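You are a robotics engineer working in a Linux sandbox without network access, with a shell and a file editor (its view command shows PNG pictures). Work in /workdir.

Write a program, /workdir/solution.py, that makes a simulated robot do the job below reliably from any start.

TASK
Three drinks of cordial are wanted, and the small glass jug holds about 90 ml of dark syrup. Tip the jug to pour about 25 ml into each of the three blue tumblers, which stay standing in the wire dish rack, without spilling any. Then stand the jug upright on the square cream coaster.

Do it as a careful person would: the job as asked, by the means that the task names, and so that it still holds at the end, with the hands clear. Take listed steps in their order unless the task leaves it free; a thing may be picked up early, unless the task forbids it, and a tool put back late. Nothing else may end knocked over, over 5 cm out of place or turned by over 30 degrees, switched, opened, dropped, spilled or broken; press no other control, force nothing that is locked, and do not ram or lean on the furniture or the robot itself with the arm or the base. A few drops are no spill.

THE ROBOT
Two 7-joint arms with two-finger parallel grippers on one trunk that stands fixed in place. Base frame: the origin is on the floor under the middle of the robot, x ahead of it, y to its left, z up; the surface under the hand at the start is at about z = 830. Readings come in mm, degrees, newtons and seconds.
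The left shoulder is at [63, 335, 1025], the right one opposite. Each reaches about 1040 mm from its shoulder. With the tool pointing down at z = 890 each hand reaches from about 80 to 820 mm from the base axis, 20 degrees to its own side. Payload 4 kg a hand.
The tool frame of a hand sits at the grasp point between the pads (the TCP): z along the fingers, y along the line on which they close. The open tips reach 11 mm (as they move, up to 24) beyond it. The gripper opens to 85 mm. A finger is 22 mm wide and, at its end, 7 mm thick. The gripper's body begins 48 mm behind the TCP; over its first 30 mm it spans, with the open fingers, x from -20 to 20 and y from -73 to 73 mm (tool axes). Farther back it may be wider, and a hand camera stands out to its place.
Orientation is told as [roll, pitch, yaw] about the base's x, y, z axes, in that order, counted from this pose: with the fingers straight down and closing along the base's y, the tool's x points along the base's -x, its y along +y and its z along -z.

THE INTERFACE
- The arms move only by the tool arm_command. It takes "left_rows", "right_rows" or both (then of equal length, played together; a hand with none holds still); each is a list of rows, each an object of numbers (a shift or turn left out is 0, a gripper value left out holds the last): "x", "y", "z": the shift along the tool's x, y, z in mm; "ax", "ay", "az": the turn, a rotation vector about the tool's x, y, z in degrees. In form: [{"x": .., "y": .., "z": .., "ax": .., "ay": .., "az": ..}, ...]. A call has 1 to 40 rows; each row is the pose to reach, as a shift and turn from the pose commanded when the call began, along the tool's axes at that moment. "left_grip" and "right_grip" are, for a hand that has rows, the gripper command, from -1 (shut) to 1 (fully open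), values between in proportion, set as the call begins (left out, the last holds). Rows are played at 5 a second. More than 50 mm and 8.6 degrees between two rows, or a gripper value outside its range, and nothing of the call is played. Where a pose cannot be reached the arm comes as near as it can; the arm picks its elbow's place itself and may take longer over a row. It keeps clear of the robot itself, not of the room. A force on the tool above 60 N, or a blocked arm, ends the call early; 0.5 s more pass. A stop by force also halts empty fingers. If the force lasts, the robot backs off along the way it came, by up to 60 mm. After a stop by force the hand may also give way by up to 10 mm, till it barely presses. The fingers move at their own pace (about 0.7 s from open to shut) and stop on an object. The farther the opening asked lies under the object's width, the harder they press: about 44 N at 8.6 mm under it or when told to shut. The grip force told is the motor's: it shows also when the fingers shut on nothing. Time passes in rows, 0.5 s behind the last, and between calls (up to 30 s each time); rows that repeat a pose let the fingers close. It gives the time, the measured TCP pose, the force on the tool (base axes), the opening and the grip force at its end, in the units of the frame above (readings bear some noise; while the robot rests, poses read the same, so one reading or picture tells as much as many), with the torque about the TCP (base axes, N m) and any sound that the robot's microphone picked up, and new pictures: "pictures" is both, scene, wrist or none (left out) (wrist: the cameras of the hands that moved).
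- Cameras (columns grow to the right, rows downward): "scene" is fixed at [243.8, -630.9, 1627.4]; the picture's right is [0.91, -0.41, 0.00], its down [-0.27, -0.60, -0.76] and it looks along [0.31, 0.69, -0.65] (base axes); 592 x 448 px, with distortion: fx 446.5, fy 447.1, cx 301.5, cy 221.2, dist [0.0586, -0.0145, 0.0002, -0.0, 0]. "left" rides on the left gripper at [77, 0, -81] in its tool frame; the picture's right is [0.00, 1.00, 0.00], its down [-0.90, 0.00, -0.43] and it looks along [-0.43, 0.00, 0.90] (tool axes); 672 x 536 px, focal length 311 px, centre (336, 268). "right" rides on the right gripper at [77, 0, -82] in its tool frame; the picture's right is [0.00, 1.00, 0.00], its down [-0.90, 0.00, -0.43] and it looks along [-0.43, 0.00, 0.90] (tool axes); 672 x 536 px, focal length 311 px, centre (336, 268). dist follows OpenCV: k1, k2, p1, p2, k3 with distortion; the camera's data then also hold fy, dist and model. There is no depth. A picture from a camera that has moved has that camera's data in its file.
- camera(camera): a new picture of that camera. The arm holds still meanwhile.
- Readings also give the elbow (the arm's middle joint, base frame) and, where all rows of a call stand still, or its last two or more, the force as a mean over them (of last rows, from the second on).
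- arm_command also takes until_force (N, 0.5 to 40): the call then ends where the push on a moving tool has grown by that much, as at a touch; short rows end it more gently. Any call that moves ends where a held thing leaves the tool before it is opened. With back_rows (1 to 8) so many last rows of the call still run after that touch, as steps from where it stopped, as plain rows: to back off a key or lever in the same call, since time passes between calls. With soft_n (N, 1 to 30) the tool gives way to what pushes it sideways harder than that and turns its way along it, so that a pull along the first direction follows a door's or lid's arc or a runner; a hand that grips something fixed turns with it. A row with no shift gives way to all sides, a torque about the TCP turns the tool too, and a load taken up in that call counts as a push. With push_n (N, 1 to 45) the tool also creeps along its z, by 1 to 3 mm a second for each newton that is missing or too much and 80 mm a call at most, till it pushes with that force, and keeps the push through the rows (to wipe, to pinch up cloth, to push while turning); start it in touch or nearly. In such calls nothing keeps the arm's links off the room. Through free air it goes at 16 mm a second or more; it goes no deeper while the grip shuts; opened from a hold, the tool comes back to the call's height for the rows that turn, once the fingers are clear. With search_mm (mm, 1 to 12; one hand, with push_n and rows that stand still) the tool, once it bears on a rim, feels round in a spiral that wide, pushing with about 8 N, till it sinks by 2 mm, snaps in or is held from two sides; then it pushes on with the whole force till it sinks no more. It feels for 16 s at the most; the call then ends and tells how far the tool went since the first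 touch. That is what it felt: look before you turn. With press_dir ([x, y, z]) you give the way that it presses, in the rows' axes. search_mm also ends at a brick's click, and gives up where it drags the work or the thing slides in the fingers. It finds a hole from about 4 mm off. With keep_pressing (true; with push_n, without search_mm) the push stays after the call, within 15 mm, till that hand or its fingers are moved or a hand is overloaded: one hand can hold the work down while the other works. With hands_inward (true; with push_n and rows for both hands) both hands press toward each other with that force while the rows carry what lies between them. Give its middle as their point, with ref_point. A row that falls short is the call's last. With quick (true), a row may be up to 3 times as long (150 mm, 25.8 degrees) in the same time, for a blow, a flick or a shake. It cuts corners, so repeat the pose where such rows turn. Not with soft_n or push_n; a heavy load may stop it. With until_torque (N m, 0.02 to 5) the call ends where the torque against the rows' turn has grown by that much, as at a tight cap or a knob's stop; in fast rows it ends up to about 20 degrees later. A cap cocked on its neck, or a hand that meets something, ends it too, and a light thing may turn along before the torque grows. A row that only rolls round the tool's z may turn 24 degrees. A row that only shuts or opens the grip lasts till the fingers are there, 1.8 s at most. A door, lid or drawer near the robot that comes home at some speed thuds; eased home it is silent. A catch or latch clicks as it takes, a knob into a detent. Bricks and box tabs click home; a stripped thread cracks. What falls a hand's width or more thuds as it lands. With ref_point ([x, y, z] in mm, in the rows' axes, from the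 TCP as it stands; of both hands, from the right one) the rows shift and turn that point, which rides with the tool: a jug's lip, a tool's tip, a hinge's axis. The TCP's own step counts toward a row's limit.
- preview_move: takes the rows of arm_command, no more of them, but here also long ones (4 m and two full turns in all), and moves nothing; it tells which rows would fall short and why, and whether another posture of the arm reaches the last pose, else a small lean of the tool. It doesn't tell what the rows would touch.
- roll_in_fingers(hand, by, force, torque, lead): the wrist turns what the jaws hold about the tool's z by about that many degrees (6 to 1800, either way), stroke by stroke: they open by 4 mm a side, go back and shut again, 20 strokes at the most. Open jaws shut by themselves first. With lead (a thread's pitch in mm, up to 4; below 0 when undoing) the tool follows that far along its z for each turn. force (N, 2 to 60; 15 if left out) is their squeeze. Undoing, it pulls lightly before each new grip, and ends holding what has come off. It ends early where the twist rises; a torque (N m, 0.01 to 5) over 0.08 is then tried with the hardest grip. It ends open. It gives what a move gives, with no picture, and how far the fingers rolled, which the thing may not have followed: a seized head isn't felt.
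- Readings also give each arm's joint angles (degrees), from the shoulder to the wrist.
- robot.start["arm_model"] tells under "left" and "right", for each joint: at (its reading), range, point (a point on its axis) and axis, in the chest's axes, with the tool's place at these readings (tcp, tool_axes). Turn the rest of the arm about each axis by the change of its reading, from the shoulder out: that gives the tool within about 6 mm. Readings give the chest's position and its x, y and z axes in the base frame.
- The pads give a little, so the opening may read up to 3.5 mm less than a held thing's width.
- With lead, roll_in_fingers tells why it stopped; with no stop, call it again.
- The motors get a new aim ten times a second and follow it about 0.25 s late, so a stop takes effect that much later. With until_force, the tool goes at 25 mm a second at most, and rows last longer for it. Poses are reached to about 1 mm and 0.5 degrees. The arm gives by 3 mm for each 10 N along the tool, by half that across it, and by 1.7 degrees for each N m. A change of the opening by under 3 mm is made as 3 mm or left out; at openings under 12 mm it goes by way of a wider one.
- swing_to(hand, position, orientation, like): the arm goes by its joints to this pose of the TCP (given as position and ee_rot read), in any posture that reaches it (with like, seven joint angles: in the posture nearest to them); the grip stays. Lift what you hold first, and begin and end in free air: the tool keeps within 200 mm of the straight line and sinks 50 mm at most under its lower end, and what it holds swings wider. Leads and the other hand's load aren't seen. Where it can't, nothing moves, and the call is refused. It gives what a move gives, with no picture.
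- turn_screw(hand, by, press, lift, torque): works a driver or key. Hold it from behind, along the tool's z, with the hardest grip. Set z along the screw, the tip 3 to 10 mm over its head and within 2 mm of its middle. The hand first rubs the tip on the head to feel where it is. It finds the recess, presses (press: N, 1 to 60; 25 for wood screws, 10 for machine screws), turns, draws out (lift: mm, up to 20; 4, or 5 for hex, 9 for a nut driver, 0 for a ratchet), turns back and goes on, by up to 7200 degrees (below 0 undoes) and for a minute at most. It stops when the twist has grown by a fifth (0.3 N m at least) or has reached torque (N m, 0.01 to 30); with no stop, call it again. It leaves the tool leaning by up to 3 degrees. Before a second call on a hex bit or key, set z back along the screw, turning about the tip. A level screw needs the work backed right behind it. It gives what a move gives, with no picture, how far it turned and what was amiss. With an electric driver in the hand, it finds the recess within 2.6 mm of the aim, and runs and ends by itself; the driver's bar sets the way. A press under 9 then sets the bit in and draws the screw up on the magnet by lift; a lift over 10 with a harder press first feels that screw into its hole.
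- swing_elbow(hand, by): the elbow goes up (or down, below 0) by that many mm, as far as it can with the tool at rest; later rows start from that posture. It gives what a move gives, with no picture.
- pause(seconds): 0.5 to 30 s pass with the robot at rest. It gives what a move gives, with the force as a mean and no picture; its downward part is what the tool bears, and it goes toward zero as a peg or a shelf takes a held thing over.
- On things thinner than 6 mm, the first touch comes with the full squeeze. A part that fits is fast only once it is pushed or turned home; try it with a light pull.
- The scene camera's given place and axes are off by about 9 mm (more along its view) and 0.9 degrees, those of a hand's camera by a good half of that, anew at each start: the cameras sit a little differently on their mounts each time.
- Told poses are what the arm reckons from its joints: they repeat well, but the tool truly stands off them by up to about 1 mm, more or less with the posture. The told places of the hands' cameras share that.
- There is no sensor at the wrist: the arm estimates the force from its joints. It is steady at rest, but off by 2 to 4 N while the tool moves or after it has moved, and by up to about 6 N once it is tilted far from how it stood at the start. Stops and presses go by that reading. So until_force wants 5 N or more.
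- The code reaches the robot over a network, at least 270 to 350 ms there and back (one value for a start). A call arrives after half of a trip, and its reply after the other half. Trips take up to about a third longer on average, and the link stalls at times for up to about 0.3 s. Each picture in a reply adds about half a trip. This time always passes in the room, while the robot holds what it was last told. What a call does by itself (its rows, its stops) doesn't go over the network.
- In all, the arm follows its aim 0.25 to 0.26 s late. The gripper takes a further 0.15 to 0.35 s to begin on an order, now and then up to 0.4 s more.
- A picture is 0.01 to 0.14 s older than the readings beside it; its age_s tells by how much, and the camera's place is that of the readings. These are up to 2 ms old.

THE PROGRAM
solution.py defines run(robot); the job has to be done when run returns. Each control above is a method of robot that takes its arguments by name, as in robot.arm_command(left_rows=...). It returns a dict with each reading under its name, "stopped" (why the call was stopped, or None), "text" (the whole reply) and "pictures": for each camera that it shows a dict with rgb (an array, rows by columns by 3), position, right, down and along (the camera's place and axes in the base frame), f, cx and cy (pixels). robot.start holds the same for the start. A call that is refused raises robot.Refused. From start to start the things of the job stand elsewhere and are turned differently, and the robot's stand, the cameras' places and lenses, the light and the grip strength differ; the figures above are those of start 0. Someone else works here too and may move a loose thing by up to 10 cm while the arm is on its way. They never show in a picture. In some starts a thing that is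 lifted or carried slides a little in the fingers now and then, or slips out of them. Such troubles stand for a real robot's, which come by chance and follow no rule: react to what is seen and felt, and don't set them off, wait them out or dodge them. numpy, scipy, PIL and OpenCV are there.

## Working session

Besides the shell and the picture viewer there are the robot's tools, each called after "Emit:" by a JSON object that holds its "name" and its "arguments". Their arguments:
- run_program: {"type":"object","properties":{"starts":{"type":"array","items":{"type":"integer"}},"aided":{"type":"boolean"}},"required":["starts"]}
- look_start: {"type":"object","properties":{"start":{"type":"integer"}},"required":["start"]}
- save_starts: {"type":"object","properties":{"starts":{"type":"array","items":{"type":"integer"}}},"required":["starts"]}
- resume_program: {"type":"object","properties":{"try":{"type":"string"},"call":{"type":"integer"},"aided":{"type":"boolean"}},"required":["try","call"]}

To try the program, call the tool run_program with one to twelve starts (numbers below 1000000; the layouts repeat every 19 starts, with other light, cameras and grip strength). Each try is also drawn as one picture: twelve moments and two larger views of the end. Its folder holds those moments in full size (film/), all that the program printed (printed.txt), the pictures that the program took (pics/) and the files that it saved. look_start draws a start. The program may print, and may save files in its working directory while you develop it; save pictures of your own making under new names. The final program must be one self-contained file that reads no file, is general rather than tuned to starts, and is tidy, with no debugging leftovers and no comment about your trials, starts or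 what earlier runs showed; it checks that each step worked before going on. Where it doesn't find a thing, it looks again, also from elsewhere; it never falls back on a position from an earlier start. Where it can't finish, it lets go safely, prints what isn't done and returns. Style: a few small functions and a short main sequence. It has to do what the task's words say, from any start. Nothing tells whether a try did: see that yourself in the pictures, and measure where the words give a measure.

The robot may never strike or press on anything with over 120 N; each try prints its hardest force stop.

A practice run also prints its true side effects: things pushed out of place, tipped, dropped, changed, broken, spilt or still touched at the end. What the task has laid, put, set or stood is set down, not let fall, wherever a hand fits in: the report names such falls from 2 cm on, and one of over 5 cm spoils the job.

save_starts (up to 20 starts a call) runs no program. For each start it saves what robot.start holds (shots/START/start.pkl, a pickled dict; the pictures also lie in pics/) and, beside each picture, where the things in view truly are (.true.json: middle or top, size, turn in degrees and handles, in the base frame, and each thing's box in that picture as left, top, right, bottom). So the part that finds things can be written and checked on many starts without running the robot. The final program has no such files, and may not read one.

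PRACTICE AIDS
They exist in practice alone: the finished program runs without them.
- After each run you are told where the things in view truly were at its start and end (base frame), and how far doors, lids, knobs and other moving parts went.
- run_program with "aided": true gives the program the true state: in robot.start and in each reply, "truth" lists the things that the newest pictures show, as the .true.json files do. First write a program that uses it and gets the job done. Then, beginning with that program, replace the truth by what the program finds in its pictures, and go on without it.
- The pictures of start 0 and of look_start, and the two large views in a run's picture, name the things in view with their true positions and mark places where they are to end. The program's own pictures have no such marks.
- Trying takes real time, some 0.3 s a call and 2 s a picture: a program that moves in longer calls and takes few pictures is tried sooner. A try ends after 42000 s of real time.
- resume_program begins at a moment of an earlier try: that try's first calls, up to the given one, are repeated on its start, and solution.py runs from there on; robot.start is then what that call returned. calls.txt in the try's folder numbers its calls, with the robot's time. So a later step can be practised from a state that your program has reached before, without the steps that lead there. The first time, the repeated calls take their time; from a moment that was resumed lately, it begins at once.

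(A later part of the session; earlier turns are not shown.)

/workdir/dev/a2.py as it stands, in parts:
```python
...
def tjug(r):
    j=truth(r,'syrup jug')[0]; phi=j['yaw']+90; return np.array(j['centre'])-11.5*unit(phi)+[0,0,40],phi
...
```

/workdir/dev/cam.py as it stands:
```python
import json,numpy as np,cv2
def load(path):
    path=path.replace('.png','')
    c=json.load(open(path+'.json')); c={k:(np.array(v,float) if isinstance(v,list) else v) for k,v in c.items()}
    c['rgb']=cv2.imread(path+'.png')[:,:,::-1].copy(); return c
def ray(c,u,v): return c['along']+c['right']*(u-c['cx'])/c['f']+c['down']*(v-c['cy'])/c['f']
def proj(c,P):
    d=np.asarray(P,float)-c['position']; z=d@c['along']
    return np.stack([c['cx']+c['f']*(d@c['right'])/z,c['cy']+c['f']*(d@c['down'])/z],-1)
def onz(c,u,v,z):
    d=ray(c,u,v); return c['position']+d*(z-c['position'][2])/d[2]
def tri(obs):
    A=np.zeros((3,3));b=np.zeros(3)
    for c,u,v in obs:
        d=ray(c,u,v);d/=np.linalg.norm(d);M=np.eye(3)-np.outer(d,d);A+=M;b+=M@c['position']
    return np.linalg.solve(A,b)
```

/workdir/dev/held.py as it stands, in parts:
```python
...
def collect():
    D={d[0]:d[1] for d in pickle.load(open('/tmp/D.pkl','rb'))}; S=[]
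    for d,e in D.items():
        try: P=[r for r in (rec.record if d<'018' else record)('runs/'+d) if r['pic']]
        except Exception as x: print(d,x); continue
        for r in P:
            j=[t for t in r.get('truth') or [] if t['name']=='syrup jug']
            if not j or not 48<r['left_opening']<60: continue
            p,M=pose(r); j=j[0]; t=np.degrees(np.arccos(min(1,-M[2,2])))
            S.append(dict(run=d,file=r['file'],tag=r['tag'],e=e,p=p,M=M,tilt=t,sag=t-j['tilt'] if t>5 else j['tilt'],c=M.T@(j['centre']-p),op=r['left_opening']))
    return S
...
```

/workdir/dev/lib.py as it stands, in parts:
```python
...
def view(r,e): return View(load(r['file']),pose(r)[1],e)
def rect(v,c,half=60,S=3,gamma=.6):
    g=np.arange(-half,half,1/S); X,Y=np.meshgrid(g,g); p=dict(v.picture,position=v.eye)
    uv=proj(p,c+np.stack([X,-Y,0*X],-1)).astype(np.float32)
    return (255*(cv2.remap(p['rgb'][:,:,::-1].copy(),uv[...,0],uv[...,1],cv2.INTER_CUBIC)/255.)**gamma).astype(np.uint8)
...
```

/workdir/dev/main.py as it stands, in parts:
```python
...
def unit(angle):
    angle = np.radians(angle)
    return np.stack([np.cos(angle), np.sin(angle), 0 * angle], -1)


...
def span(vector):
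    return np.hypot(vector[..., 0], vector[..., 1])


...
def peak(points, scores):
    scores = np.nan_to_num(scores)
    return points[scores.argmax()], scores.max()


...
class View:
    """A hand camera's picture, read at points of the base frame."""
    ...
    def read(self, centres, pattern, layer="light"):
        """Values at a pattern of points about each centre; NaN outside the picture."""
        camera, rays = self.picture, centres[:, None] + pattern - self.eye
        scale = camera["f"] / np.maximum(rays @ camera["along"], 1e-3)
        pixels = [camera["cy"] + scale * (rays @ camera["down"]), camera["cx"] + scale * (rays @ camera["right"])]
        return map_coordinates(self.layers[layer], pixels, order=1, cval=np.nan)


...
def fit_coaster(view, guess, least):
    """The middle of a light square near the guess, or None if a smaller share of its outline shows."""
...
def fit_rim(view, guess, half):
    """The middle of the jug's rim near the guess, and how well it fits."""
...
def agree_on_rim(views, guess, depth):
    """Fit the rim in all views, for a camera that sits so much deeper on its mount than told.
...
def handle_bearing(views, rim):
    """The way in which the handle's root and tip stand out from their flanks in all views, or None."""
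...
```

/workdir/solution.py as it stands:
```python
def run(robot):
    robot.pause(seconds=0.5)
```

Emit:
{"name": "resume_program", "arguments": {"try": "027_start1003", "call": 28}}

```text
start 1003: the program ran to its end; ended at 76 s after 1 calls; force stops 0; side effects: syrup jug tipped; spilled 50 ml or g; spilled 50 ml, and the words allow no drop; syrup jug is still touched; something was spilt; picture: runs/032_start1003/film.png
truly, at the start (base frame, mm): syrup jug middle [318.0, -57.0, 870.0], turned 144.0 degrees; plastic tumbler middle [758.0, -30.0, 913.0], turned 0.0 degrees; plastic tumbler middle [758.0, -110.0, 913.0], turned 0.0 degrees; plastic tumbler middle [758.0, -190.0, 913.0], turned 0.0 degrees; pulp coaster middle [650.0, 116.0, 837.0], turned 11.0 degrees; induction hob right up button middle [355.0, 155.0, 838.0], slid to -0.0 (shut 0.0, open 2.0); induction hob power button middle [355.0, 65.0, 838.0], slid to -0.0 (shut 0.0, open 2.0); induction hob right down button middle [355.0, 195.0, 838.0], slid to -0.0 (shut 0.0, open 2.0); induction hob right zone button middle [355.0, 245.0, 838.0], slid to -0.0 (shut 0.0, open 2.0); dish cloth middle [504.0, -152.0, 831.0], its own corners [[395.0, -13.0, 831.0], [391.0, -280.0, 831.0], [605.0, -287.0, 831.0], [609.0, -20.0, 832.0]], 100% lying open; skimmer middle [748.0, -220.0, 1369.0], turned -90.0 degrees; chopstick pot middle [668.0, -130.0, 903.0], turned 0.0 degrees
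truly, at the end (base frame, mm): syrup jug middle [678.0, 341.0, 1061.0], turned -73.0 degrees; pulp coaster middle [650.0, 116.0, 837.0], turned 11.0 degrees; induction hob left up button middle [355.0, 425.0, 838.0], slid to -0.0 (shut 0.0, open 2.0); induction hob right zone button middle [355.0, 245.0, 838.0], slid to -0.0 (shut 0.0, open 2.0); wooden spatula middle [752.0, -329.0, 1331.0], turned -90.0 degrees; induction hob left down button middle [355.0, 465.0, 838.0], slid to -0.0 (shut 0.0, open 2.0); induction hob right down button middle [355.0, 195.0, 838.0], slid to -0.0 (shut 0.0, open 2.0); induction hob left zone button middle [355.0, 515.0, 838.0], slid to -0.0 (shut 0.0, open 2.0); induction hob right up button middle [355.0, 155.0, 838.0], slid to -0.0 (shut 0.0, open 2.0)
truly, parts that move: induction hob right up button slides from 0 (shut) to 2 (open) mm: -0 at the start, -0 to -0 on the way, -0 at the end; induction hob power button slides from 0 (shut) to 2 (open) mm: -0 at the start, -0 to -0 on the way, -0 at the end; induction hob right down button slides from 0 (shut) to 2 (open) mm: -0 at the start, -0 to -0 on the way, -0 at the end; induction hob right zone button slides from 0 (shut) to 2 (open) mm: -0 at the start, -0 to -0 on the way, -0 at the end; induction hob left up button slides from 0 (shut) to 2 (open) mm: -0 at the start, -0 to -0 on the way, -0 at the end; induction hob left down button slides from 0 (shut) to 2 (open) mm: -0 at the start, -0 to -0 on the way, -0 at the end; induction hob left zone button slides from 0 (shut) to 2 (open) mm: -0 at the start, -0 to -0 on the way, -0 at the end
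```

Emit:
{"name": "resume_program", "arguments": {"try": "027_start1003", "call": 33}}

```text
start 1003: the program ran to its end; ended at 90 s after 1 calls; force stops 0; side effects: syrup jug tipped; spilled 75 ml or g; spilled 75 ml, and the words allow no drop; syrup jug is still touched; something was spilt; picture: runs/033_start1003/film.png
truly, at the start (base frame, mm): syrup jug middle [318.0, -57.0, 870.0], turned 144.0 degrees; plastic tumbler middle [758.0, -30.0, 913.0], turned 0.0 degrees; plastic tumbler middle [758.0, -110.0, 913.0], turned 0.0 degrees; plastic tumbler middle [758.0, -190.0, 913.0], turned 0.0 degrees; pulp coaster middle [650.0, 116.0, 837.0], turned 11.0 degrees; induction hob right up button middle [355.0, 155.0, 838.0], slid to -0.0 (shut 0.0, open 2.0); induction hob power button middle [355.0, 65.0, 838.0], slid to -0.0 (shut 0.0, open 2.0); induction hob right down button middle [355.0, 195.0, 838.0], slid to -0.0 (shut 0.0, open 2.0); induction hob right zone button middle [355.0, 245.0, 838.0], slid to -0.0 (shut 0.0, open 2.0); dish cloth middle [504.0, -152.0, 831.0], its own corners [[395.0, -13.0, 831.0], [391.0, -280.0, 831.0], [605.0, -287.0, 831.0], [609.0, -20.0, 832.0]], 100% lying open; skimmer middle [748.0, -220.0, 1369.0], turned -90.0 degrees; chopstick pot middle [668.0, -130.0, 903.0], turned 0.0 degrees
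truly, at the end (base frame, mm): syrup jug middle [673.0, 339.0, 1074.0], turned -72.0 degrees; pulp coaster middle [650.0, 116.0, 837.0], turned 11.0 degrees; wooden spatula middle [752.0, -329.0, 1331.0], turned -90.0 degrees; induction hob left up button middle [355.0, 425.0, 838.0], slid to -0.0 (shut 0.0, open 2.0); induction hob right zone button middle [355.0, 245.0, 838.0], slid to -0.0 (shut 0.0, open 2.0); induction hob left down button middle [355.0, 465.0, 838.0], slid to -0.0 (shut 0.0, open 2.0); induction hob right down button middle [355.0, 195.0, 838.0], slid to -0.0 (shut 0.0, open 2.0); induction hob left zone button middle [355.0, 515.0, 838.0], slid to -0.0 (shut 0.0, open 2.0); induction hob right up button middle [355.0, 155.0, 838.0], slid to -0.0 (shut 0.0, open 2.0); frying pan middle [778.0, 400.0, 1543.0], turned -90.0 degrees
truly, parts that move: induction hob right up button slides from 0 (shut) to 2 (open) mm: -0 at the start, -0 to -0 on the way, -0 at the end; induction hob power button slides from 0 (shut) to 2 (open) mm: -0 at the start, -0 to -0 on the way, -0 at the end; induction hob right down button slides from 0 (shut) to 2 (open) mm: -0 at the start, -0 to -0 on the way, -0 at the end; induction hob right zone button slides from 0 (shut) to 2 (open) mm: -0 at the start, -0 to -0 on the way, -0 at the end; induction hob left up button slides from 0 (shut) to 2 (open) mm: -0 at the start, -0 to -0 on the way, -0 at the end; induction hob left down button slides from 0 (shut) to 2 (open) mm: -0 at the start, -0 to -0 on the way, -0 at the end; induction hob left zone button slides from 0 (shut) to 2 (open) mm: -0 at the start, -0 to -0 on the way, -0 at the end
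```

```bash
cd /workdir; cp dev/main.py solution.py; python -W error -c "import solution"; awk 'length>120' solution.py; wc -l solution.py
```

```text
        tilts = np.r_[np.linspace(start, end, 23)[1:], [end] * 13, np.linspace(end, end - BACK, 6)[1:], [end - BACK] * 8]
    print(f"Not done: {DRINKS - job.poured} drinks are still to pour, and the jug was not seen standing on the coaster.")
517 solution.py
```

Emit:
{"name": "run_program", "arguments": {"starts": [101,102,104,105,106]}}

```text
start 101: the program ran to its end; ended at 150 s after 59 calls; force stops 0; side effects: none; picture: runs/034_start101/film.png
truly, at the start (base frame, mm): syrup jug middle [392.0, -42.0, 870.0], turned -88.0 degrees; plastic tumbler middle [808.0, 20.0, 913.0], turned 0.0 degrees; plastic tumbler middle [808.0, -60.0, 913.0], turned 0.0 degrees; plastic tumbler middle [808.0, -140.0, 913.0], turned 0.0 degrees; pulp coaster middle [692.0, 230.0, 837.0], turned 133.0 degrees; induction hob right up button middle [405.0, 205.0, 838.0], slid to -0.0 (shut 0.0, open 2.0); induction hob power button middle [405.0, 115.0, 838.0], slid to -0.0 (shut 0.0, open 2.0); induction hob right down button middle [405.0, 245.0, 838.0], slid to -0.0 (shut 0.0, open 2.0); induction hob right zone button middle [405.0, 295.0, 838.0], slid to -0.0 (shut 0.0, open 2.0); dish cloth middle [554.0, -102.0, 831.0], its own corners [[445.0, 37.0, 831.0], [441.0, -230.0, 831.0], [655.0, -237.0, 831.0], [659.0, 30.0, 832.0]], 100% lying open
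truly, at the end (base frame, mm): syrup jug middle [699.0, 242.0, 878.0], turned -29.0 degrees; plastic tumbler middle [808.0, 20.0, 913.0], turned 0.0 degrees; plastic tumbler middle [808.0, -60.0, 913.0], turned 0.0 degrees; plastic tumbler middle [808.0, -140.0, 913.0], turned 0.0 degrees; pulp coaster middle [692.0, 230.0, 837.0], turned 133.0 degrees; induction hob right zone button middle [405.0, 295.0, 838.0], slid to -0.0 (shut 0.0, open 2.0); induction hob right down button middle [405.0, 245.0, 838.0], slid to -0.0 (shut 0.0, open 2.0); induction hob right up button middle [405.0, 205.0, 838.0], slid to -0.0 (shut 0.0, open 2.0); induction hob power button middle [405.0, 115.0, 838.0], slid to -0.0 (shut 0.0, open 2.0); induction hob left up button middle [405.0, 475.0, 838.0], slid to -0.0 (shut 0.0, open 2.0); induction hob left down button middle [405.0, 515.0, 838.0], slid to -0.0 (shut 0.0, open 2.0); induction hob left zone button middle [405.0, 565.0, 838.0], slid to -0.0 (shut 0.0, open 2.0); kitchen tap middle [800.0, -572.0, 986.0], turned to -0.0 degrees (shut 0.0, open 28.0); dish cloth middle [554.0, -102.0, 831.0], its own corners [[445.0, 37.0, 831.0], [441.0, -230.0, 831.0], [655.0, -237.0, 831.0], [659.0, 30.0, 832.0]], 100% lying open
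truly, parts that move: induction hob right up button slides from 0 (shut) to 2 (open) mm: -0 at the start, -0 to -0 on the way, -0 at the end; induction hob power button slides from 0 (shut) to 2 (open) mm: -0 at the start, -0 to -0 on the way, -0 at the end; induction hob right down button slides from 0 (shut) to 2 (open) mm: -0 at the start, -0 to -0 on the way, -0 at the end; induction hob right zone button slides from 0 (shut) to 2 (open) mm: -0 at the start, -0 to -0 on the way, -0 at the end; chopstick drawer slides from 0 (shut) to 351 (open) mm: 0 at the start, 0 to 0 on the way, 0 at the end; induction hob left up button slides from 0 (shut) to 2 (open) mm: -0 at the start, -0 to -0 on the way, -0 at the end; induction hob left down button slides from 0 (shut) to 2 (open) mm: -0 at the start, -0 to -0 on the way, -0 at the end; induction hob left zone button slides from 0 (shut) to 2 (open) mm: -0 at the start, -0 to -0 on the way, -0 at the end

start 102: the program ran to its end; ended at 127 s after 50 calls; force stops 0; side effects: none; picture: runs/034_start102/film.png
truly, at the start (base frame, mm): syrup jug middle [358.0, -155.0, 870.0], turned 3.0 degrees; plastic tumbler middle [758.0, 20.0, 913.0], turned 0.0 degrees; plastic tumbler middle [758.0, -60.0, 913.0], turned 0.0 degrees; plastic tumbler middle [758.0, -140.0, 913.0], turned 0.0 degrees; pulp coaster middle [552.0, 259.0, 837.0], turned -26.0 degrees; induction hob power button middle [355.0, 115.0, 838.0], slid to -0.0 (shut 0.0, open 2.0); induction hob right up button middle [355.0, 205.0, 838.0], slid to -0.0 (shut 0.0, open 2.0); induction hob right down button middle [355.0, 245.0, 838.0], slid to -0.0 (shut 0.0, open 2.0); dish cloth middle [504.0, -102.0, 831.0], its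 own corners [[395.0, 37.0, 831.0], [391.0, -230.0, 831.0], [605.0, -237.0, 831.0], [609.0, 30.0, 832.0]], 100% lying open; skimmer middle [748.0, -170.0, 1369.0], turned -90.0 degrees; induction hob right zone button middle [355.0, 295.0, 838.0], slid to -0.0 (shut 0.0, open 2.0); wooden spatula middle [752.0, -279.0, 1331.0], turned -90.0 degrees
truly, at the end (base frame, mm): syrup jug middle [558.0, 269.0, 878.0], turned -29.0 degrees; plastic tumbler middle [758.0, 20.0, 913.0], turned 0.0 degrees; plastic tumbler middle [758.0, -60.0, 913.0], turned 0.0 degrees; plastic tumbler middle [758.0, -140.0, 913.0], turned 0.0 degrees; pulp coaster middle [552.0, 259.0, 837.0], turned -26.0 degrees; induction hob right zone button middle [355.0, 295.0, 838.0], slid to -0.0 (shut 0.0, open 2.0); induction hob right down button middle [355.0, 245.0, 838.0], slid to -0.0 (shut 0.0, open 2.0); induction hob right up button middle [355.0, 205.0, 838.0], slid to -0.0 (shut 0.0, open 2.0); induction hob left up button middle [355.0, 475.0, 838.0], slid to -0.0 (shut 0.0, open 2.0); induction hob power button middle [355.0, 115.0, 838.0], slid to -0.0 (shut 0.0, open 2.0); induction hob left down button middle [355.0, 515.0, 838.0], slid to -0.0 (shut 0.0, open 2.0); induction hob left zone button middle [355.0, 565.0, 838.0], slid to -0.0 (shut 0.0, open 2.0); kitchen tap middle [750.0, -572.0, 986.0], turned to -0.0 degrees (shut 0.0, open 28.0); wooden spatula middle [752.0, -279.0, 1331.0], turned -90.0 degrees; sealed food box middle [832.0, -600.0, 1240.0], turned 0.0 degrees
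truly, parts that move: induction hob power button slides from 0 (shut) to 2 (open) mm: -0 at the start, -0 to -0 on the way, -0 at the end; induction hob right up button slides from 0 (shut) to 2 (open) mm: -0 at the start, -0 to -0 on the way, -0 at the end; induction hob right down button slides from 0 (shut) to 2 (open) mm: -0 at the start, -0 to -0 on the way, -0 at the end; induction hob right zone button slides from 0 (shut) to 2 (open) mm: -0 at the start, -0 to -0 on the way, -0 at the end; chopstick drawer slides from 0 (shut) to 351 (open) mm: 0 at the start, 0 to 0 on the way, 0 at the end; bowl drawer slides from 0 (shut) to 351 (open) mm: 0 at the start, 0 to 0 on the way, 0 at the end; kettle lid turns from 0 (shut) to 82 (open) degrees: -0 at the start, -0 to -0 on the way, -0 at the end; induction hob left up button slides from 0 (shut) to 2 (open) mm: -0 at the start, -0 to -0 on the way, -0 at the end

start 104: the program ran to its end; ended at 190 s after 78 calls; force stops 0; side effects: none; picture: runs/034_start104/film.png
truly, at the start (base frame, mm): syrup jug middle [337.0, -94.0, 870.0], turned -15.0 degrees; plastic tumbler middle [758.0, -30.0, 913.0], turned 0.0 degrees; plastic tumbler middle [758.0, -110.0, 913.0], turned 0.0 degrees; plastic tumbler middle [758.0, -190.0, 913.0], turned 0.0 degrees; pulp coaster middle [610.0, 263.0, 837.0], turned -146.0 degrees; induction hob right up button middle [355.0, 155.0, 838.0], slid to -0.0 (shut 0.0, open 2.0); induction hob power button middle [355.0, 65.0, 838.0], slid to -0.0 (shut 0.0, open 2.0); induction hob right down button middle [355.0, 195.0, 838.0], slid to -0.0 (shut 0.0, open 2.0); induction hob right zone button middle [355.0, 245.0, 838.0], slid to -0.0 (shut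 0.0, open 2.0); dish cloth middle [504.0, -152.0, 831.0], its own corners [[395.0, -13.0, 831.0], [391.0, -280.0, 831.0], [605.0, -287.0, 831.0], [609.0, -20.0, 832.0]], 100% lying open; skimmer middle [748.0, -220.0, 1369.0], turned -90.0 degrees; chopstick pot middle [668.0, -130.0, 903.0], turned 0.0 degrees
truly, at the end (base frame, mm): syrup jug middle [615.0, 271.0, 878.0], turned -31.0 degrees; plastic tumbler middle [758.0, -190.0, 913.0], turned 0.0 degrees; pulp coaster middle [610.0, 263.0, 837.0], turned -146.0 degrees; induction hob right zone button middle [355.0, 245.0, 838.0], slid to -0.0 (shut 0.0, open 2.0); induction hob right down button middle [355.0, 195.0, 838.0], slid to -0.0 (shut 0.0, open 2.0); induction hob right up button middle [355.0, 155.0, 838.0], slid to -0.0 (shut 0.0, open 2.0); induction hob power button middle [355.0, 65.0, 838.0], slid to -0.0 (shut 0.0, open 2.0); wooden spatula middle [752.0, -329.0, 1331.0], turned -90.0 degrees; kitchen tap middle [750.0, -622.0, 986.0], turned to -0.0 degrees (shut 0.0, open 28.0); sealed food box middle [832.0, -650.0, 1240.0], turned 0.0 degrees; sealed food box middle [832.0, -650.0, 1300.0], turned 0.0 degrees
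truly, parts that move: induction hob right up button slides from 0 (shut) to 2 (open) mm: -0 at the start, -0 to -0 on the way, -0 at the end; induction hob power button slides from 0 (shut) to 2 (open) mm: -0 at the start, -0 to -0 on the way, -0 at the end; induction hob right down button slides from 0 (shut) to 2 (open) mm: -0 at the start, -0 to -0 on the way, -0 at the end; induction hob right zone button slides from 0 (shut) to 2 (open) mm: -0 at the start, -0 to -0 on the way, -0 at the end; kitchen tap turns from 0 (shut) to 28 (open) degrees: -0 at the start, -0 to -0 on the way, -0 at the end; chopstick drawer slides from 0 (shut) to 351 (open) mm: 0 at the start, 0 to 0 on the way, 0 at the end; bowl drawer slides from 0 (shut) to 351 (open) mm: 0 at the start, 0 to 0 on the way, 0 at the end; kettle lid turns from 0 (shut) to 82 (open) degrees: -0 at the start, -0 to -0 on the way, -0 at the end
Setback: the jug was not seen in the middle of the coaster

start 105: the program ran to its end; ended at 129 s after 50 calls; force stops 0; side effects: none; picture: runs/034_start105/film.png
truly, at the start (base frame, mm): syrup jug middle [335.0, -25.0, 870.0], turned 82.0 degrees; plastic tumbler middle [758.0, 20.0, 913.0], turned 0.0 degrees; plastic tumbler middle [758.0, -60.0, 913.0], turned 0.0 degrees; plastic tumbler middle [758.0, -140.0, 913.0], turned 0.0 degrees; pulp coaster middle [550.0, 261.0, 837.0], turned -22.0 degrees; induction hob power button middle [355.0, 115.0, 838.0], slid to -0.0 (shut 0.0, open 2.0); induction hob right up button middle [355.0, 205.0, 838.0], slid to -0.0 (shut 0.0, open 2.0); dish cloth middle [504.0, -102.0, 831.0], its own corners [[395.0, 37.0, 831.0], [391.0, -230.0, 831.0], [605.0, -237.0, 831.0],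 [609.0, 30.0, 832.0]], 100% lying open; induction hob right down button middle [355.0, 245.0, 838.0], slid to -0.0 (shut 0.0, open 2.0); skimmer middle [748.0, -170.0, 1369.0], turned -90.0 degrees; induction hob right zone button middle [355.0, 295.0, 838.0], slid to -0.0 (shut 0.0, open 2.0); chopstick pot middle [668.0, -80.0, 903.0], turned 0.0 degrees; wooden spatula middle [752.0, -279.0, 1331.0], turned -90.0 degrees
truly, at the end (base frame, mm): syrup jug middle [555.0, 268.0, 878.0], turned -17.0 degrees; plastic tumbler middle [758.0, 20.0, 913.0], turned 0.0 degrees; plastic tumbler middle [758.0, -60.0, 913.0], turned 0.0 degrees; plastic tumbler middle [758.0, -140.0, 913.0], turned 0.0 degrees; pulp coaster middle [551.0, 261.0, 837.0], turned -22.0 degrees; induction hob right zone button middle [355.0, 295.0, 838.0], slid to -0.0 (shut 0.0, open 2.0); induction hob right up button middle [355.0, 205.0, 838.0], slid to -0.0 (shut 0.0, open 2.0); induction hob left up button middle [355.0, 475.0, 838.0], slid to -0.0 (shut 0.0, open 2.0); induction hob left down button middle [355.0, 515.0, 838.0], slid to -0.0 (shut 0.0, open 2.0); induction hob left zone button middle [355.0, 565.0, 838.0], slid to -0.0 (shut 0.0, open 2.0); kitchen tap middle [750.0, -572.0, 986.0], turned to -0.0 degrees (shut 0.0, open 28.0); wooden spatula middle [752.0, -279.0, 1331.0], turned -90.0 degrees
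truly, parts that move: induction hob power button slides from 0 (shut) to 2 (open) mm: -0 at the start, -0 to -0 on the way, -0 at the end; induction hob right up button slides from 0 (shut) to 2 (open) mm: -0 at the start, -0 to -0 on the way, -0 at the end; induction hob right down button slides from 0 (shut) to 2 (open) mm: -0 at the start, -0 to -0 on the way, -0 at the end; induction hob right zone button slides from 0 (shut) to 2 (open) mm: -0 at the start, -0 to -0 on the way, -0 at the end; kitchen tap turns from 0 (shut) to 28 (open) degrees: -0 at the start, -0 to -0 on the way, -0 at the end; chopstick drawer slides from 0 (shut) to 351 (open) mm: 0 at the start, 0 to 0 on the way, 0 at the end; bowl drawer slides from 0 (shut) to 351 (open) mm: 0 at the start, 0 to 0 on the way, 0 at the end; kettle lid turns from 0 (shut) to 82 (open) degrees: -0 at the start, -0 to -0 on the way, -0 at the end

start 106: the program ran to its end; ended at 166 s after 65 calls; force stops 0; side effects: none; picture: runs/034_start106/film.png
truly, at the start (base frame, mm): syrup jug middle [312.0, -79.0, 870.0], turned 128.0 degrees; plastic tumbler middle [758.0, 20.0, 913.0], turned 0.0 degrees; plastic tumbler middle [758.0, -60.0, 913.0], turned 0.0 degrees; plastic tumbler middle [758.0, -140.0, 913.0], turned 0.0 degrees; pulp coaster middle [562.0, 158.0, 837.0], turned -168.0 degrees; induction hob power button middle [355.0, 115.0, 838.0], slid to -0.0 (shut 0.0, open 2.0); induction hob right up button middle [355.0, 205.0, 838.0], slid to -0.0 (shut 0.0, open 2.0); induction hob right down button middle [355.0, 245.0, 838.0], slid to -0.0 (shut 0.0, open 2.0); induction hob right zone button middle [355.0, 295.0, 838.0], slid to -0.0 (shut 0.0, open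 2.0); skimmer middle [748.0, -170.0, 1369.0], turned -90.0 degrees; wooden spatula middle [752.0, -279.0, 1331.0], turned -90.0 degrees; dish cloth middle [504.0, -102.0, 831.0], its own corners [[395.0, 37.0, 831.0], [391.0, -230.0, 831.0], [605.0, -237.0, 831.0], [609.0, 30.0, 832.0]], 100% lying open
truly, at the end (base frame, mm): syrup jug middle [568.0, 170.0, 878.0], turned -28.0 degrees; plastic tumbler middle [758.0, 20.0, 913.0], turned 0.0 degrees; plastic tumbler middle [758.0, -60.0, 913.0], turned 0.0 degrees; pulp coaster middle [562.0, 158.0, 837.0], turned -168.0 degrees; induction hob right up button middle [355.0, 205.0, 838.0], slid to -0.0 (shut 0.0, open 2.0); induction hob right down button middle [355.0, 245.0, 838.0], slid to -0.0 (shut 0.0, open 2.0); induction hob right zone button middle [355.0, 295.0, 838.0], slid to -0.0 (shut 0.0, open 2.0); induction hob left up button middle [355.0, 475.0, 838.0], slid to -0.0 (shut 0.0, open 2.0); chopstick pot middle [668.0, -80.0, 903.0], turned 0.0 degrees; dish cloth middle [504.0, -102.0, 831.0], its own corners [[395.0, 37.0, 831.0], [391.0, -230.0, 831.0], [605.0, -237.0, 831.0], [609.0, 30.0, 832.0]], 100% lying open; induction hob left down button middle [355.0, 515.0, 838.0], slid to -0.0 (shut 0.0, open 2.0); kitchen tap middle [750.0, -572.0, 986.0], turned to -0.0 degrees (shut 0.0, open 28.0); wooden spatula middle [752.0, -279.0, 1331.0], turned -90.0 degrees; chopstick drawer middle [441.0, -60.0, 710.0], slid to 0.0 (shut 0.0, open 351.0); induction hob left zone button middle [355.0, 565.0, 838.0], slid to -0.0 (shut 0.0, open 2.0); dish rack middle [718.0, -100.0, 892.0], turned -90.0 degrees
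truly, parts that move: induction hob power button slides from 0 (shut) to 2 (open) mm: -0 at the start, -0 to -0 on the way, -0 at the end; induction hob right up button slides from 0 (shut) to 2 (open) mm: -0 at the start, -0 to -0 on the way, -0 at the end; induction hob right down button slides from 0 (shut) to 2 (open) mm: -0 at the start, -0 to -0 on the way, -0 at the end; induction hob right zone button slides from 0 (shut) to 2 (open) mm: -0 at the start, -0 to -0 on the way, -0 at the end; kitchen tap turns from 0 (shut) to 28 (open) degrees: -0 at the start, -0 to -0 on the way, -0 at the end; chopstick drawer slides from 0 (shut) to 351 (open) mm: 0 at the start, 0 to 0 on the way, 0 at the end; induction hob left up button slides from 0 (shut) to 2 (open) mm: -0 at the start, -0 to -0 on the way, -0 at the end; bowl drawer slides from 0 (shut) to 351 (open) mm: 0 at the start, 0 to 0 on the way, 0 at the end
Setback: the jug did not stand where it was last seen
```

```bash
cd /workdir/dev; cat > raw.py <<'E'
from lib import *
_a=np.radians(25.4); A0=np.array([[0,1,0],[-np.cos(_a),0,-np.sin(_a)],[-np.sin(_a),0,np.cos(_a)]]).T
def rawviews(d,e=np.zeros(3)):
    F=sorted(glob.glob('/workdir/runs/%s/pics/*_left.png'%d)); A=lambda c: np.array([c['right'],c['down'],c['along']]).T
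    c0=load(F[0]); out=[]
    for f in F[1:]:
        c=load(f); M=A(c)@A0.T; v=View(c,M,e); v.file=f; v.tcp=np.array(c['position'])-M@CAMERA; v.tilt=np.degrees(np.arccos(min(1,-M[2,2]))); out.append(v)
    return out
if __name__=='__main__':
  for d in sys.argv[1:]:
    print(d,' | '.join('%s %s t%.0f'%(v.file[-12:-9],np.round(v.eye).astype(int),v.tilt) for v in rawviews(d)))
E
python raw.py 034_start104 034_start106; python -c "
import json; c=json.load(open('/workdir/runs/034_start104/pics/000_left.json')); print(c)" | cut -c1-400
```

```text
034_start104 005 [ 317 -124 1051] t0 | 007 [ 340 -126 1050] t0 | 010 [ 348 -102 1050] t0 | 012 [ 402  -83 1050] t0 | 015 [ 316 -179 1020] t1 | 024 [ 595  -45 1114] t38 | 027 [ 678  -17 1055] t44 | 031 [ 681  -17 1028] t56 | 034 [ 683  -92 1028] t56 | 038 [ 688  -93 1013] t66 | 041 [ 689 -168 1013] t66 | 045 [ 698 -171 1003] t79 | 052 [ 583  227 1090] t0 | 056 [571 196 984] t0 | 062 [ 599  245 1058] t0 | 069 [ 622  246 1058] t0 | 071 [ 625  272 1059] t0 | 074 [ 603  281 1058] t1 | 076 [ 588  336 1060] t0 | 079 [ 571  195 1027] t1 | 087 [ 593  235 1088] t1 | 091 [568 195 984] t0 | 097 [ 597  244 1058] t0
034_start106 005 [ 311  -94 1051] t0 | 007 [ 335  -96 1051] t1 | 010 [ 343  -72 1050] t0 | 012 [ 396  -50 1051] t1 | 019 [ 343  104 1182] t1 | 024 [ 316 -100 1051] t0 | 027 [ 338  -87 1051] t1 | 029 [ 331  -63 1051] t0 | 032 [ 362  -14 1050] t1 | 034 [ 384  -25 1020] t0 | 044 [ 621   -2 1116] t38 | 047 [ 679   28 1059] t42 | 051 [ 682   27 1030] t55 | 054 [ 683  -47 1029] t55 | 058 [ 688  -46 1014] t65 | 061 [ 687 -123 1014] t65 | 065 [ 695 -124 1003] t78 | 072 [ 547  132 1090] t0 | 076 [523  92 985] t0 | 082 [ 552  141 1058] t1
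{'position': [278.5, 123.8, 1279.2], 'right': [-0.0019, 1.0, 0.0007], 'down': [0.9029, 0.0014, 0.4299], 'along': [0.4299, 0.0015, -0.9029], 'f': 311.2, 'cx': 336.0, 'cy': 268.0, 'age_s': 0.087}
```

```bash
cd /workdir/dev; cat > t26.py <<'E'
from raw import *
def survey(V,guess):
    fits=[agree_on_rim(V,guess,d) for d in np.arange(-15,16,1.5)]; m,rim,e=max(fits,key=lambda f:f[0]); W=[View(v.picture,v.frame,e) for v in V]
    print('merit %.2f'%m,rim,e,'per view',['%.2f'%fit_rim(w,rim,2)[1] for w in W],'handle',handle_bearing(W[:3],rim)); return W,rim,e
V=rawviews('034_start106'); t=np.array([312,-79,910.])-11.5*unit(128+90); print('true',t,218)
W,rim,e=survey(V[:4],V[0].eye*[1,1,0]+910*UP); ims=[rect(w,rim,55,2) for w in W]
W,rim,e=survey(V[5:9],t); ims2=[rect(w,rim,55,2) for w in W]
V=rawviews('034_start104'); W,rim,e=survey(V[:4],np.array([337,-94,910.])-11.5*unit(75)); V=rawviews('034_start104',e); ims3=[]
for k in (14,22):
    q,s=fit_rim(V[k],np.array([610,263,918.]),20); c=fit_coaster(V[k],np.array([610,263,838.]),0.4); print('check',q,'%.2f'%s,c); ims3+=[rect(V[k],q,55,2),cv2.resize(V[k].picture['rgb'][100:400,186:486,::-1],(220,220))]
cv2.imwrite('/tmp/m.png',np.vstack([np.hstack(ims),np.hstack(ims2),np.hstack(ims3)]))
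E
python t26.py
```

```text
true [321.1 -71.9 910. ] 218
merit 0.24 [321.8 -70.9 910. ] [  5.3   1.7 -10.5] per view ['0.34', '0.38', '0.36', '0.27'] handle None
merit 0.27 [321.9 -70.7 910. ] [  5.6   1.5 -12. ] per view ['0.33', '0.39', '0.37', '0.30'] handle 214.0
merit 0.29 [ 334.2 -105.2  910. ] [ 0.6 -1.3 -3. ] per view ['0.44', '0.41', '0.48', '0.24'] handle 76.0
check [608.8 260.  918. ] 0.14 [611. 263. 838.]
check [608.  261.2 918. ] 0.21 [610. 263. 838.]
```

View /tmp/m.png

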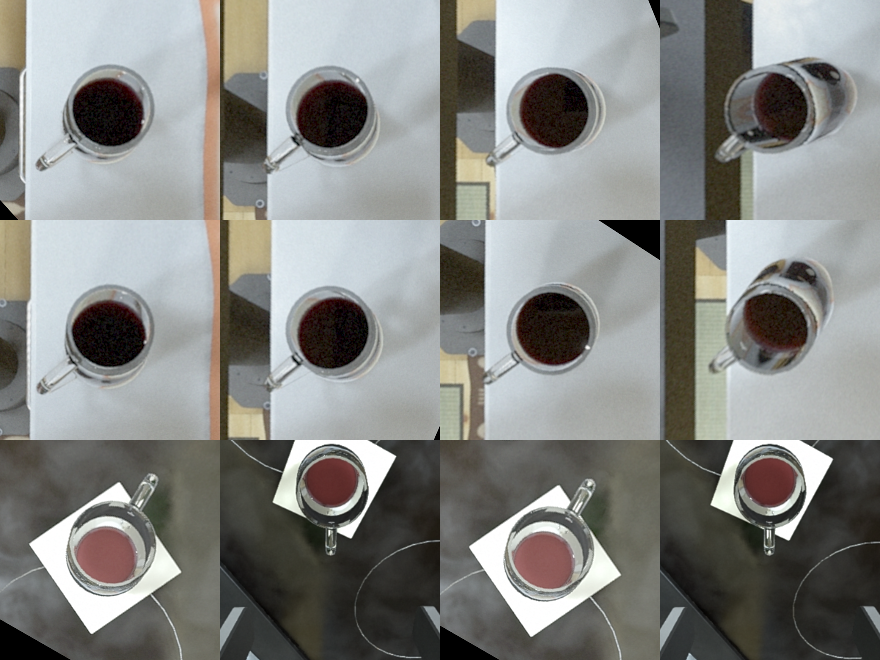

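```bash
cd /workdir/dev; cat > t27.py <<'E'
from raw import *; from multiprocessing import Pool; import re
def allsets():
    S=[(d,[view(r,np.zeros(3)) for r in (O if len(O)==4 else O+HV)],*tjug(HV[-1])) for d,e,rim,j,O,HV in pickle.load(open('/tmp/D.pkl','rb'))]
    for d,(x,y,a),k in eval(open('extra.txt').read()):
        S.append((d,rawviews(d)[k:k+4],np.array([x,y,910.])-11.5*unit(a+90),a+90))
    return S
def one(a):
    d,V,j,phi=a; C=[agree_on_rim(V,j+[7.3,-8.4,0],h) for h in np.arange(-21,22,1.5)]; m,rim,e=max(C,key=lambda c:c[0]); riv=max((c for c in C if abs(c[2][2]-e[2])>4),key=lambda c:c[0])
    W=[View(v.picture,v.frame,e) for v in V]; angles=np.arange(0,360,2.); across=np.linspace(-7,7,15)[:,None]*unit(angles+90)[:,None]; marks={}
    for radius,depth in ((22,1),(28,3),(34,4),(40,7),(46,13)):
        marks[radius]=np.mean([[w.read(rim+(radius+s)*unit(angles)-depth*UP,across) for w in W[:3]] for s in (-1.5,-.5,.5,1.5)],0)
    return d,m,riv[0],riv[2][2],e,(rim-j)[:2],phi,marks
if __name__=='__main__':
    with Pool(2) as pool: F=pool.map(one,allsets())
    pickle.dump(F,open('marks.pkl','wb'))
    print(' | '.join('%s %.2f@%.0f r%.2f@%.0f e%.1f'%(f[0][9:],f[1],f[4][2],f[2],f[3],span(f[5])) for f in F))
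E
cat > extra.txt <<'E'
[('027_start1003',(318,-57,144),0),('027_start54321',(380,-215,119),0),('027_start777777',(307,-207,3),0),('034_start102',(358,-155,3),0),('034_start104',(337,-94,-15),0),('034_start105',(335,-25,82),0),('034_start106',(312,-79,128),0),('034_start106',(312,-79,128),5)]
E
python raw.py 034_start101 | cut -c1-330; time python t27.py
cat > t28.py <<'E'
from raw import *
F=pickle.load(open('marks.pkl','rb')); angles=np.arange(0,360,2.)
def con(s):
    middle,flanks=s[...,5:10].mean(-1),s[...,[0,-1]]; return np.maximum(flanks.min(-1)-middle,middle-flanks.max(-1))
def tex(s):
    base=np.linspace(s[...,0],s[...,-1],15,axis=-1); d=abs(s-base); return d[...,4:11].mean(-1)-abs(s[...,0]-s[...,-1])/2-d[...,[1,-2]].mean(-1)
V={'now':lambda m:sum(np.clip(np.fmin.reduce(con(m[r])),0,.6) for r in (22,46)),
'all':lambda m:sum(np.clip(np.fmin.reduce(con(m[r])),0,.6) for r in m),
'med':lambda m:sum(np.clip(np.nanmedian(con(m[r]),0),0,.4) for r in (22,46)),
'allmed':lambda m:sum(np.clip(np.nanmedian(con(m[r]),0),0,.2) for r in m),
'tex':lambda m:sum(np.clip(np.fmin.reduce(tex(m[r])),0,.2) for r in m),
'texmean':lambda m:sum(np.clip(np.nan_to_num(tex(m[r])),0,.15).mean(0) for r in m),
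'texmed':lambda m:sum(np.clip(np.nanmedian(tex(m[r]),0),0,.15) for r in m)}
for n,f in V.items():
    o=[]
    for x in F:
        sc=f(x[7]); a,s=peak(angles,sc); r=peak(angles,sc*(abs((angles-a+180)%360-180)>25))[1]; o.append((s,r,(a-x[6]+180)%360-180))
    o=np.array(o); print('%-8s'%n,'err %.0f'%abs(o[:,2]).max(),' '.join('%d/%d'%(100*s,100*r) for s,r,e in o[np.argsort(o[:,0]/(o[:,1]+.03))[:9]]))
E
python -W ignore t28.py
```

```text
034_start101 006 [ 343  104 1181] t0 | 009 [ 509    2 1117] t38 | 011 [ 350  -93 1182] t0 | 014 [ 533  249 1181] t0 | 016 [ 367  -50 1048] t0 | 019 [ 394  -50 1052] t1 | 021 [ 398  -24 1050] t0 | 024 [ 446    6 1050] t0 | 027 [ 302  -45 1022] t0 | 036 [ 676    4 1117] t38 | 039 [ 731   26 1058] t43 | 043 [ 734   24 1030] t55 | 0
5 0.34@-3 r0.05@-20 e1.4 | 14 0.33@8 r0.09@2 e1.6 | 0 0.36@6 r0.08@2 e0.8 | 6 0.37@0 r0.18@-4 e1.2 | 2 0.22@-6 r0.13@-10 e1.4 | 3 0.21@3 r0.07@10 e1.9 | 15 0.28@2 r0.11@-3 e0.7 | 8 0.23@6 r0.06@2 e1.5 | 18 0.36@-10 r0.05@-15 e1.0 | 3 0.29@3 r0.18@-3 e2.1 | 32 0.32@-2 r0.13@-9 e1.1 | 23 0.27@-10 r0.13@-18 e1.7 | 21 0.30@-2 r0.08@-9 e0.5 | 27 0.28@2 r0.11@-9 e2.4 | 32 0.31@-2 r0.07@3 e1.2 | 8 0.21@6 r0.14@2 e0.4 | 22 0.26@4 r0.08@0 e1.6 | 0 0.36@6 r0.17@2 e0.4 | 2 0.27@-6 r0.08@-2 e1.8 | 8 0.19@6 r0.08@2 e0.6 | 1003 0.24@-2 r0.15@-6 e0.5 | 54321 0.31@3 r0.06@8 e1.0 | 777777 0.33@-2 r0.14@-9 e2.3 | 102 0.28@3 r0.10@-3 e1.7 | 104 0.29@-3 r0.09@-8 e0.1 | 105 0.30@-14 r0.12@-9 e0.9 | 106 0.24@-10 r0.11@-4 e1.5 | 106 0.27@-12 r0.11@-18 e1.5
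now      err 76 9/8 19/17 30/10 46/16 51/17 36/10 53/15 64/18 58/16
all      err 6 10/10 21/17 95/50 65/28 48/19 30/10 96/35 106/38 36/10
med      err 4 80/60 80/55 66/45 80/52 80/41 45/22 80/41 80/40 80/40
allmed   err 180 49/49 53/52 63/62 67/62 60/54 56/50 67/61 57/51 58/51
tex      err 10 9/6 17/12 20/11 20/10 40/20 40/20 45/20 30/12 20/5
texmean  err 162 32/32 33/32 42/39 41/37 40/35 40/35 38/32 43/37 44/34
texmed   err 126 47/45 41/33 46/36 46/36 41/31 39/29 40/27 51/35 33/21
real	1m7.298s
user	1m43.530s
sys	0m10.764s
```

```bash
cd /workdir/dev; cat > t29.py <<'E'
exec(open('t28.py').read().split('for n,f in V')[0])
def ev(f,show=False):
    o=[]
    for x in F:
        sc=f(x[7]); a,s=peak(angles,sc); r=peak(angles,sc*(abs((angles-a+180)%360-180)>25))[1]; o.append((s,r,(a-x[6]+180)%360-180))
    o=np.array(o); K=np.argsort(o[:,0]/(o[:,1]+.03)); return 'err %.0f '%abs(o[:,2]).max()+' '.join('%s:%d/%d'%(F[k][0][9:],100*o[k,0],100*o[k,1]) for k in K[:6]),K
s,K=ev(V['now']); print(s)
for k in K[:3]:
    x=F[k]; i=int(round(x[6]%360/2))%180; print(x[0],x[6],{r:(100*con(x[7][r])[:,i]).astype(int).tolist() for r in x[7]},{r:(100*tex(x[7][r])[:,i]).astype(int).tolist() for r in x[7]})
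def rough(s):
    d=abs(np.diff(s,axis=-1)); return np.minimum(d[...,2:6].max(-1),d[...,8:12].max(-1))-np.minimum(d[...,0],d[...,-1])
def rough2(s):
    d=abs(np.diff(s,axis=-1)); return np.minimum(d[...,2:6].max(-1),d[...,8:12].max(-1))-np.maximum(d[...,0],d[...,-1])
for n,f in {
 'rough':lambda m:sum(np.clip(np.fmin.reduce(rough(m[r])),0,.2) for r in m),
 'rough2':lambda m:sum(np.clip(np.fmin.reduce(rough2(m[r])),0,.2) for r in m),
 'rough2 far':lambda m:sum(np.clip(np.fmin.reduce(rough2(m[r])),0,.2) for r in (34,40,46)),
 'minfar':lambda m:np.min([np.nanmedian(rough(m[r]),0) for r in (28,34,40,46)],0),
 'meanfar':lambda m:np.mean([np.clip(np.nan_to_num(rough2(m[r])),0,.15).mean(0) for r in (34,40,46)],0),
 'root mean':lambda m:np.clip(np.nan_to_num(con(m[22])),0,.4).mean(0)+np.clip(np.fmin.reduce(con(m[46])),0,.6),
 'mix':lambda m:V['now'](m)+sum(np.clip(np.fmin.reduce(rough2(m[r])),0,.2) for r in (34,40,46)),
 }.items(): print('%-10s'%n,ev(f)[0])
E
python -W ignore t29.py
```

```text
err 76 106:9/8 0:19/17 3:30/10 54321:46/16 15:51/17 106:36/10
034_start106 218 {22: [-13, 76, 45], 28: [6, 1, 5], 34: [2, 0, -21], 40: [12, -25, -12], 46: [83, -58, -4]} {22: [-23, 62, 40], 28: [6, 1, 14], 34: [7, 4, -6], 40: [20, -36, -18], 46: [72, -59, -13]}
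017_start0 209.0 {22: [104, 60, 13], 28: [7, 3, -7], 34: [5, 0, 0], 40: [17, 9, -4], 46: [-9223372036854775808, 3, 3]} {22: [87, 12, 9], 28: [7, -33, 4], 34: [6, -31, 7], 40: [14, -9, -3], 46: [-9223372036854775808, -7, 1]}
017_start3 10.0 {22: [49, 40, 23], 28: [-4, 11, -3], 34: [6, -2, -22], 40: [66, 16, -6], 46: [44, 66, 7]} {22: [41, 22, 16], 28: [0, -4, 8], 34: [10, -9, 1], 40: [61, 4, -7], 46: [36, 60, 8]}
rough      err 4 2:21/9 8:66/25 8:61/22 8:71/24 22:54/17 32:60/17
rough2     err 6 2:5/4 8:46/19 15:15/1 0:16/1 32:48/5 102:29/2
rough2 far err 6 2:5/4 15:4/1 8:26/19 27:20/3 21:9/0 32:20/2
minfar     err 5 21:2/1 22:4/3 14:6/3 2:4/1 32:6/2 27:8/4
meanfar    err 6 2:6/5 15:4/2 8:10/8 32:8/5 32:8/5 8:12/8
root mean  err 10 0:34/19 15:42/23 6:41/21 3:41/19 106:26/10 8:81/38
mix        err 10 0:29/17 106:19/9 15:51/17 21:61/15 6:51/12 3:50/10
```

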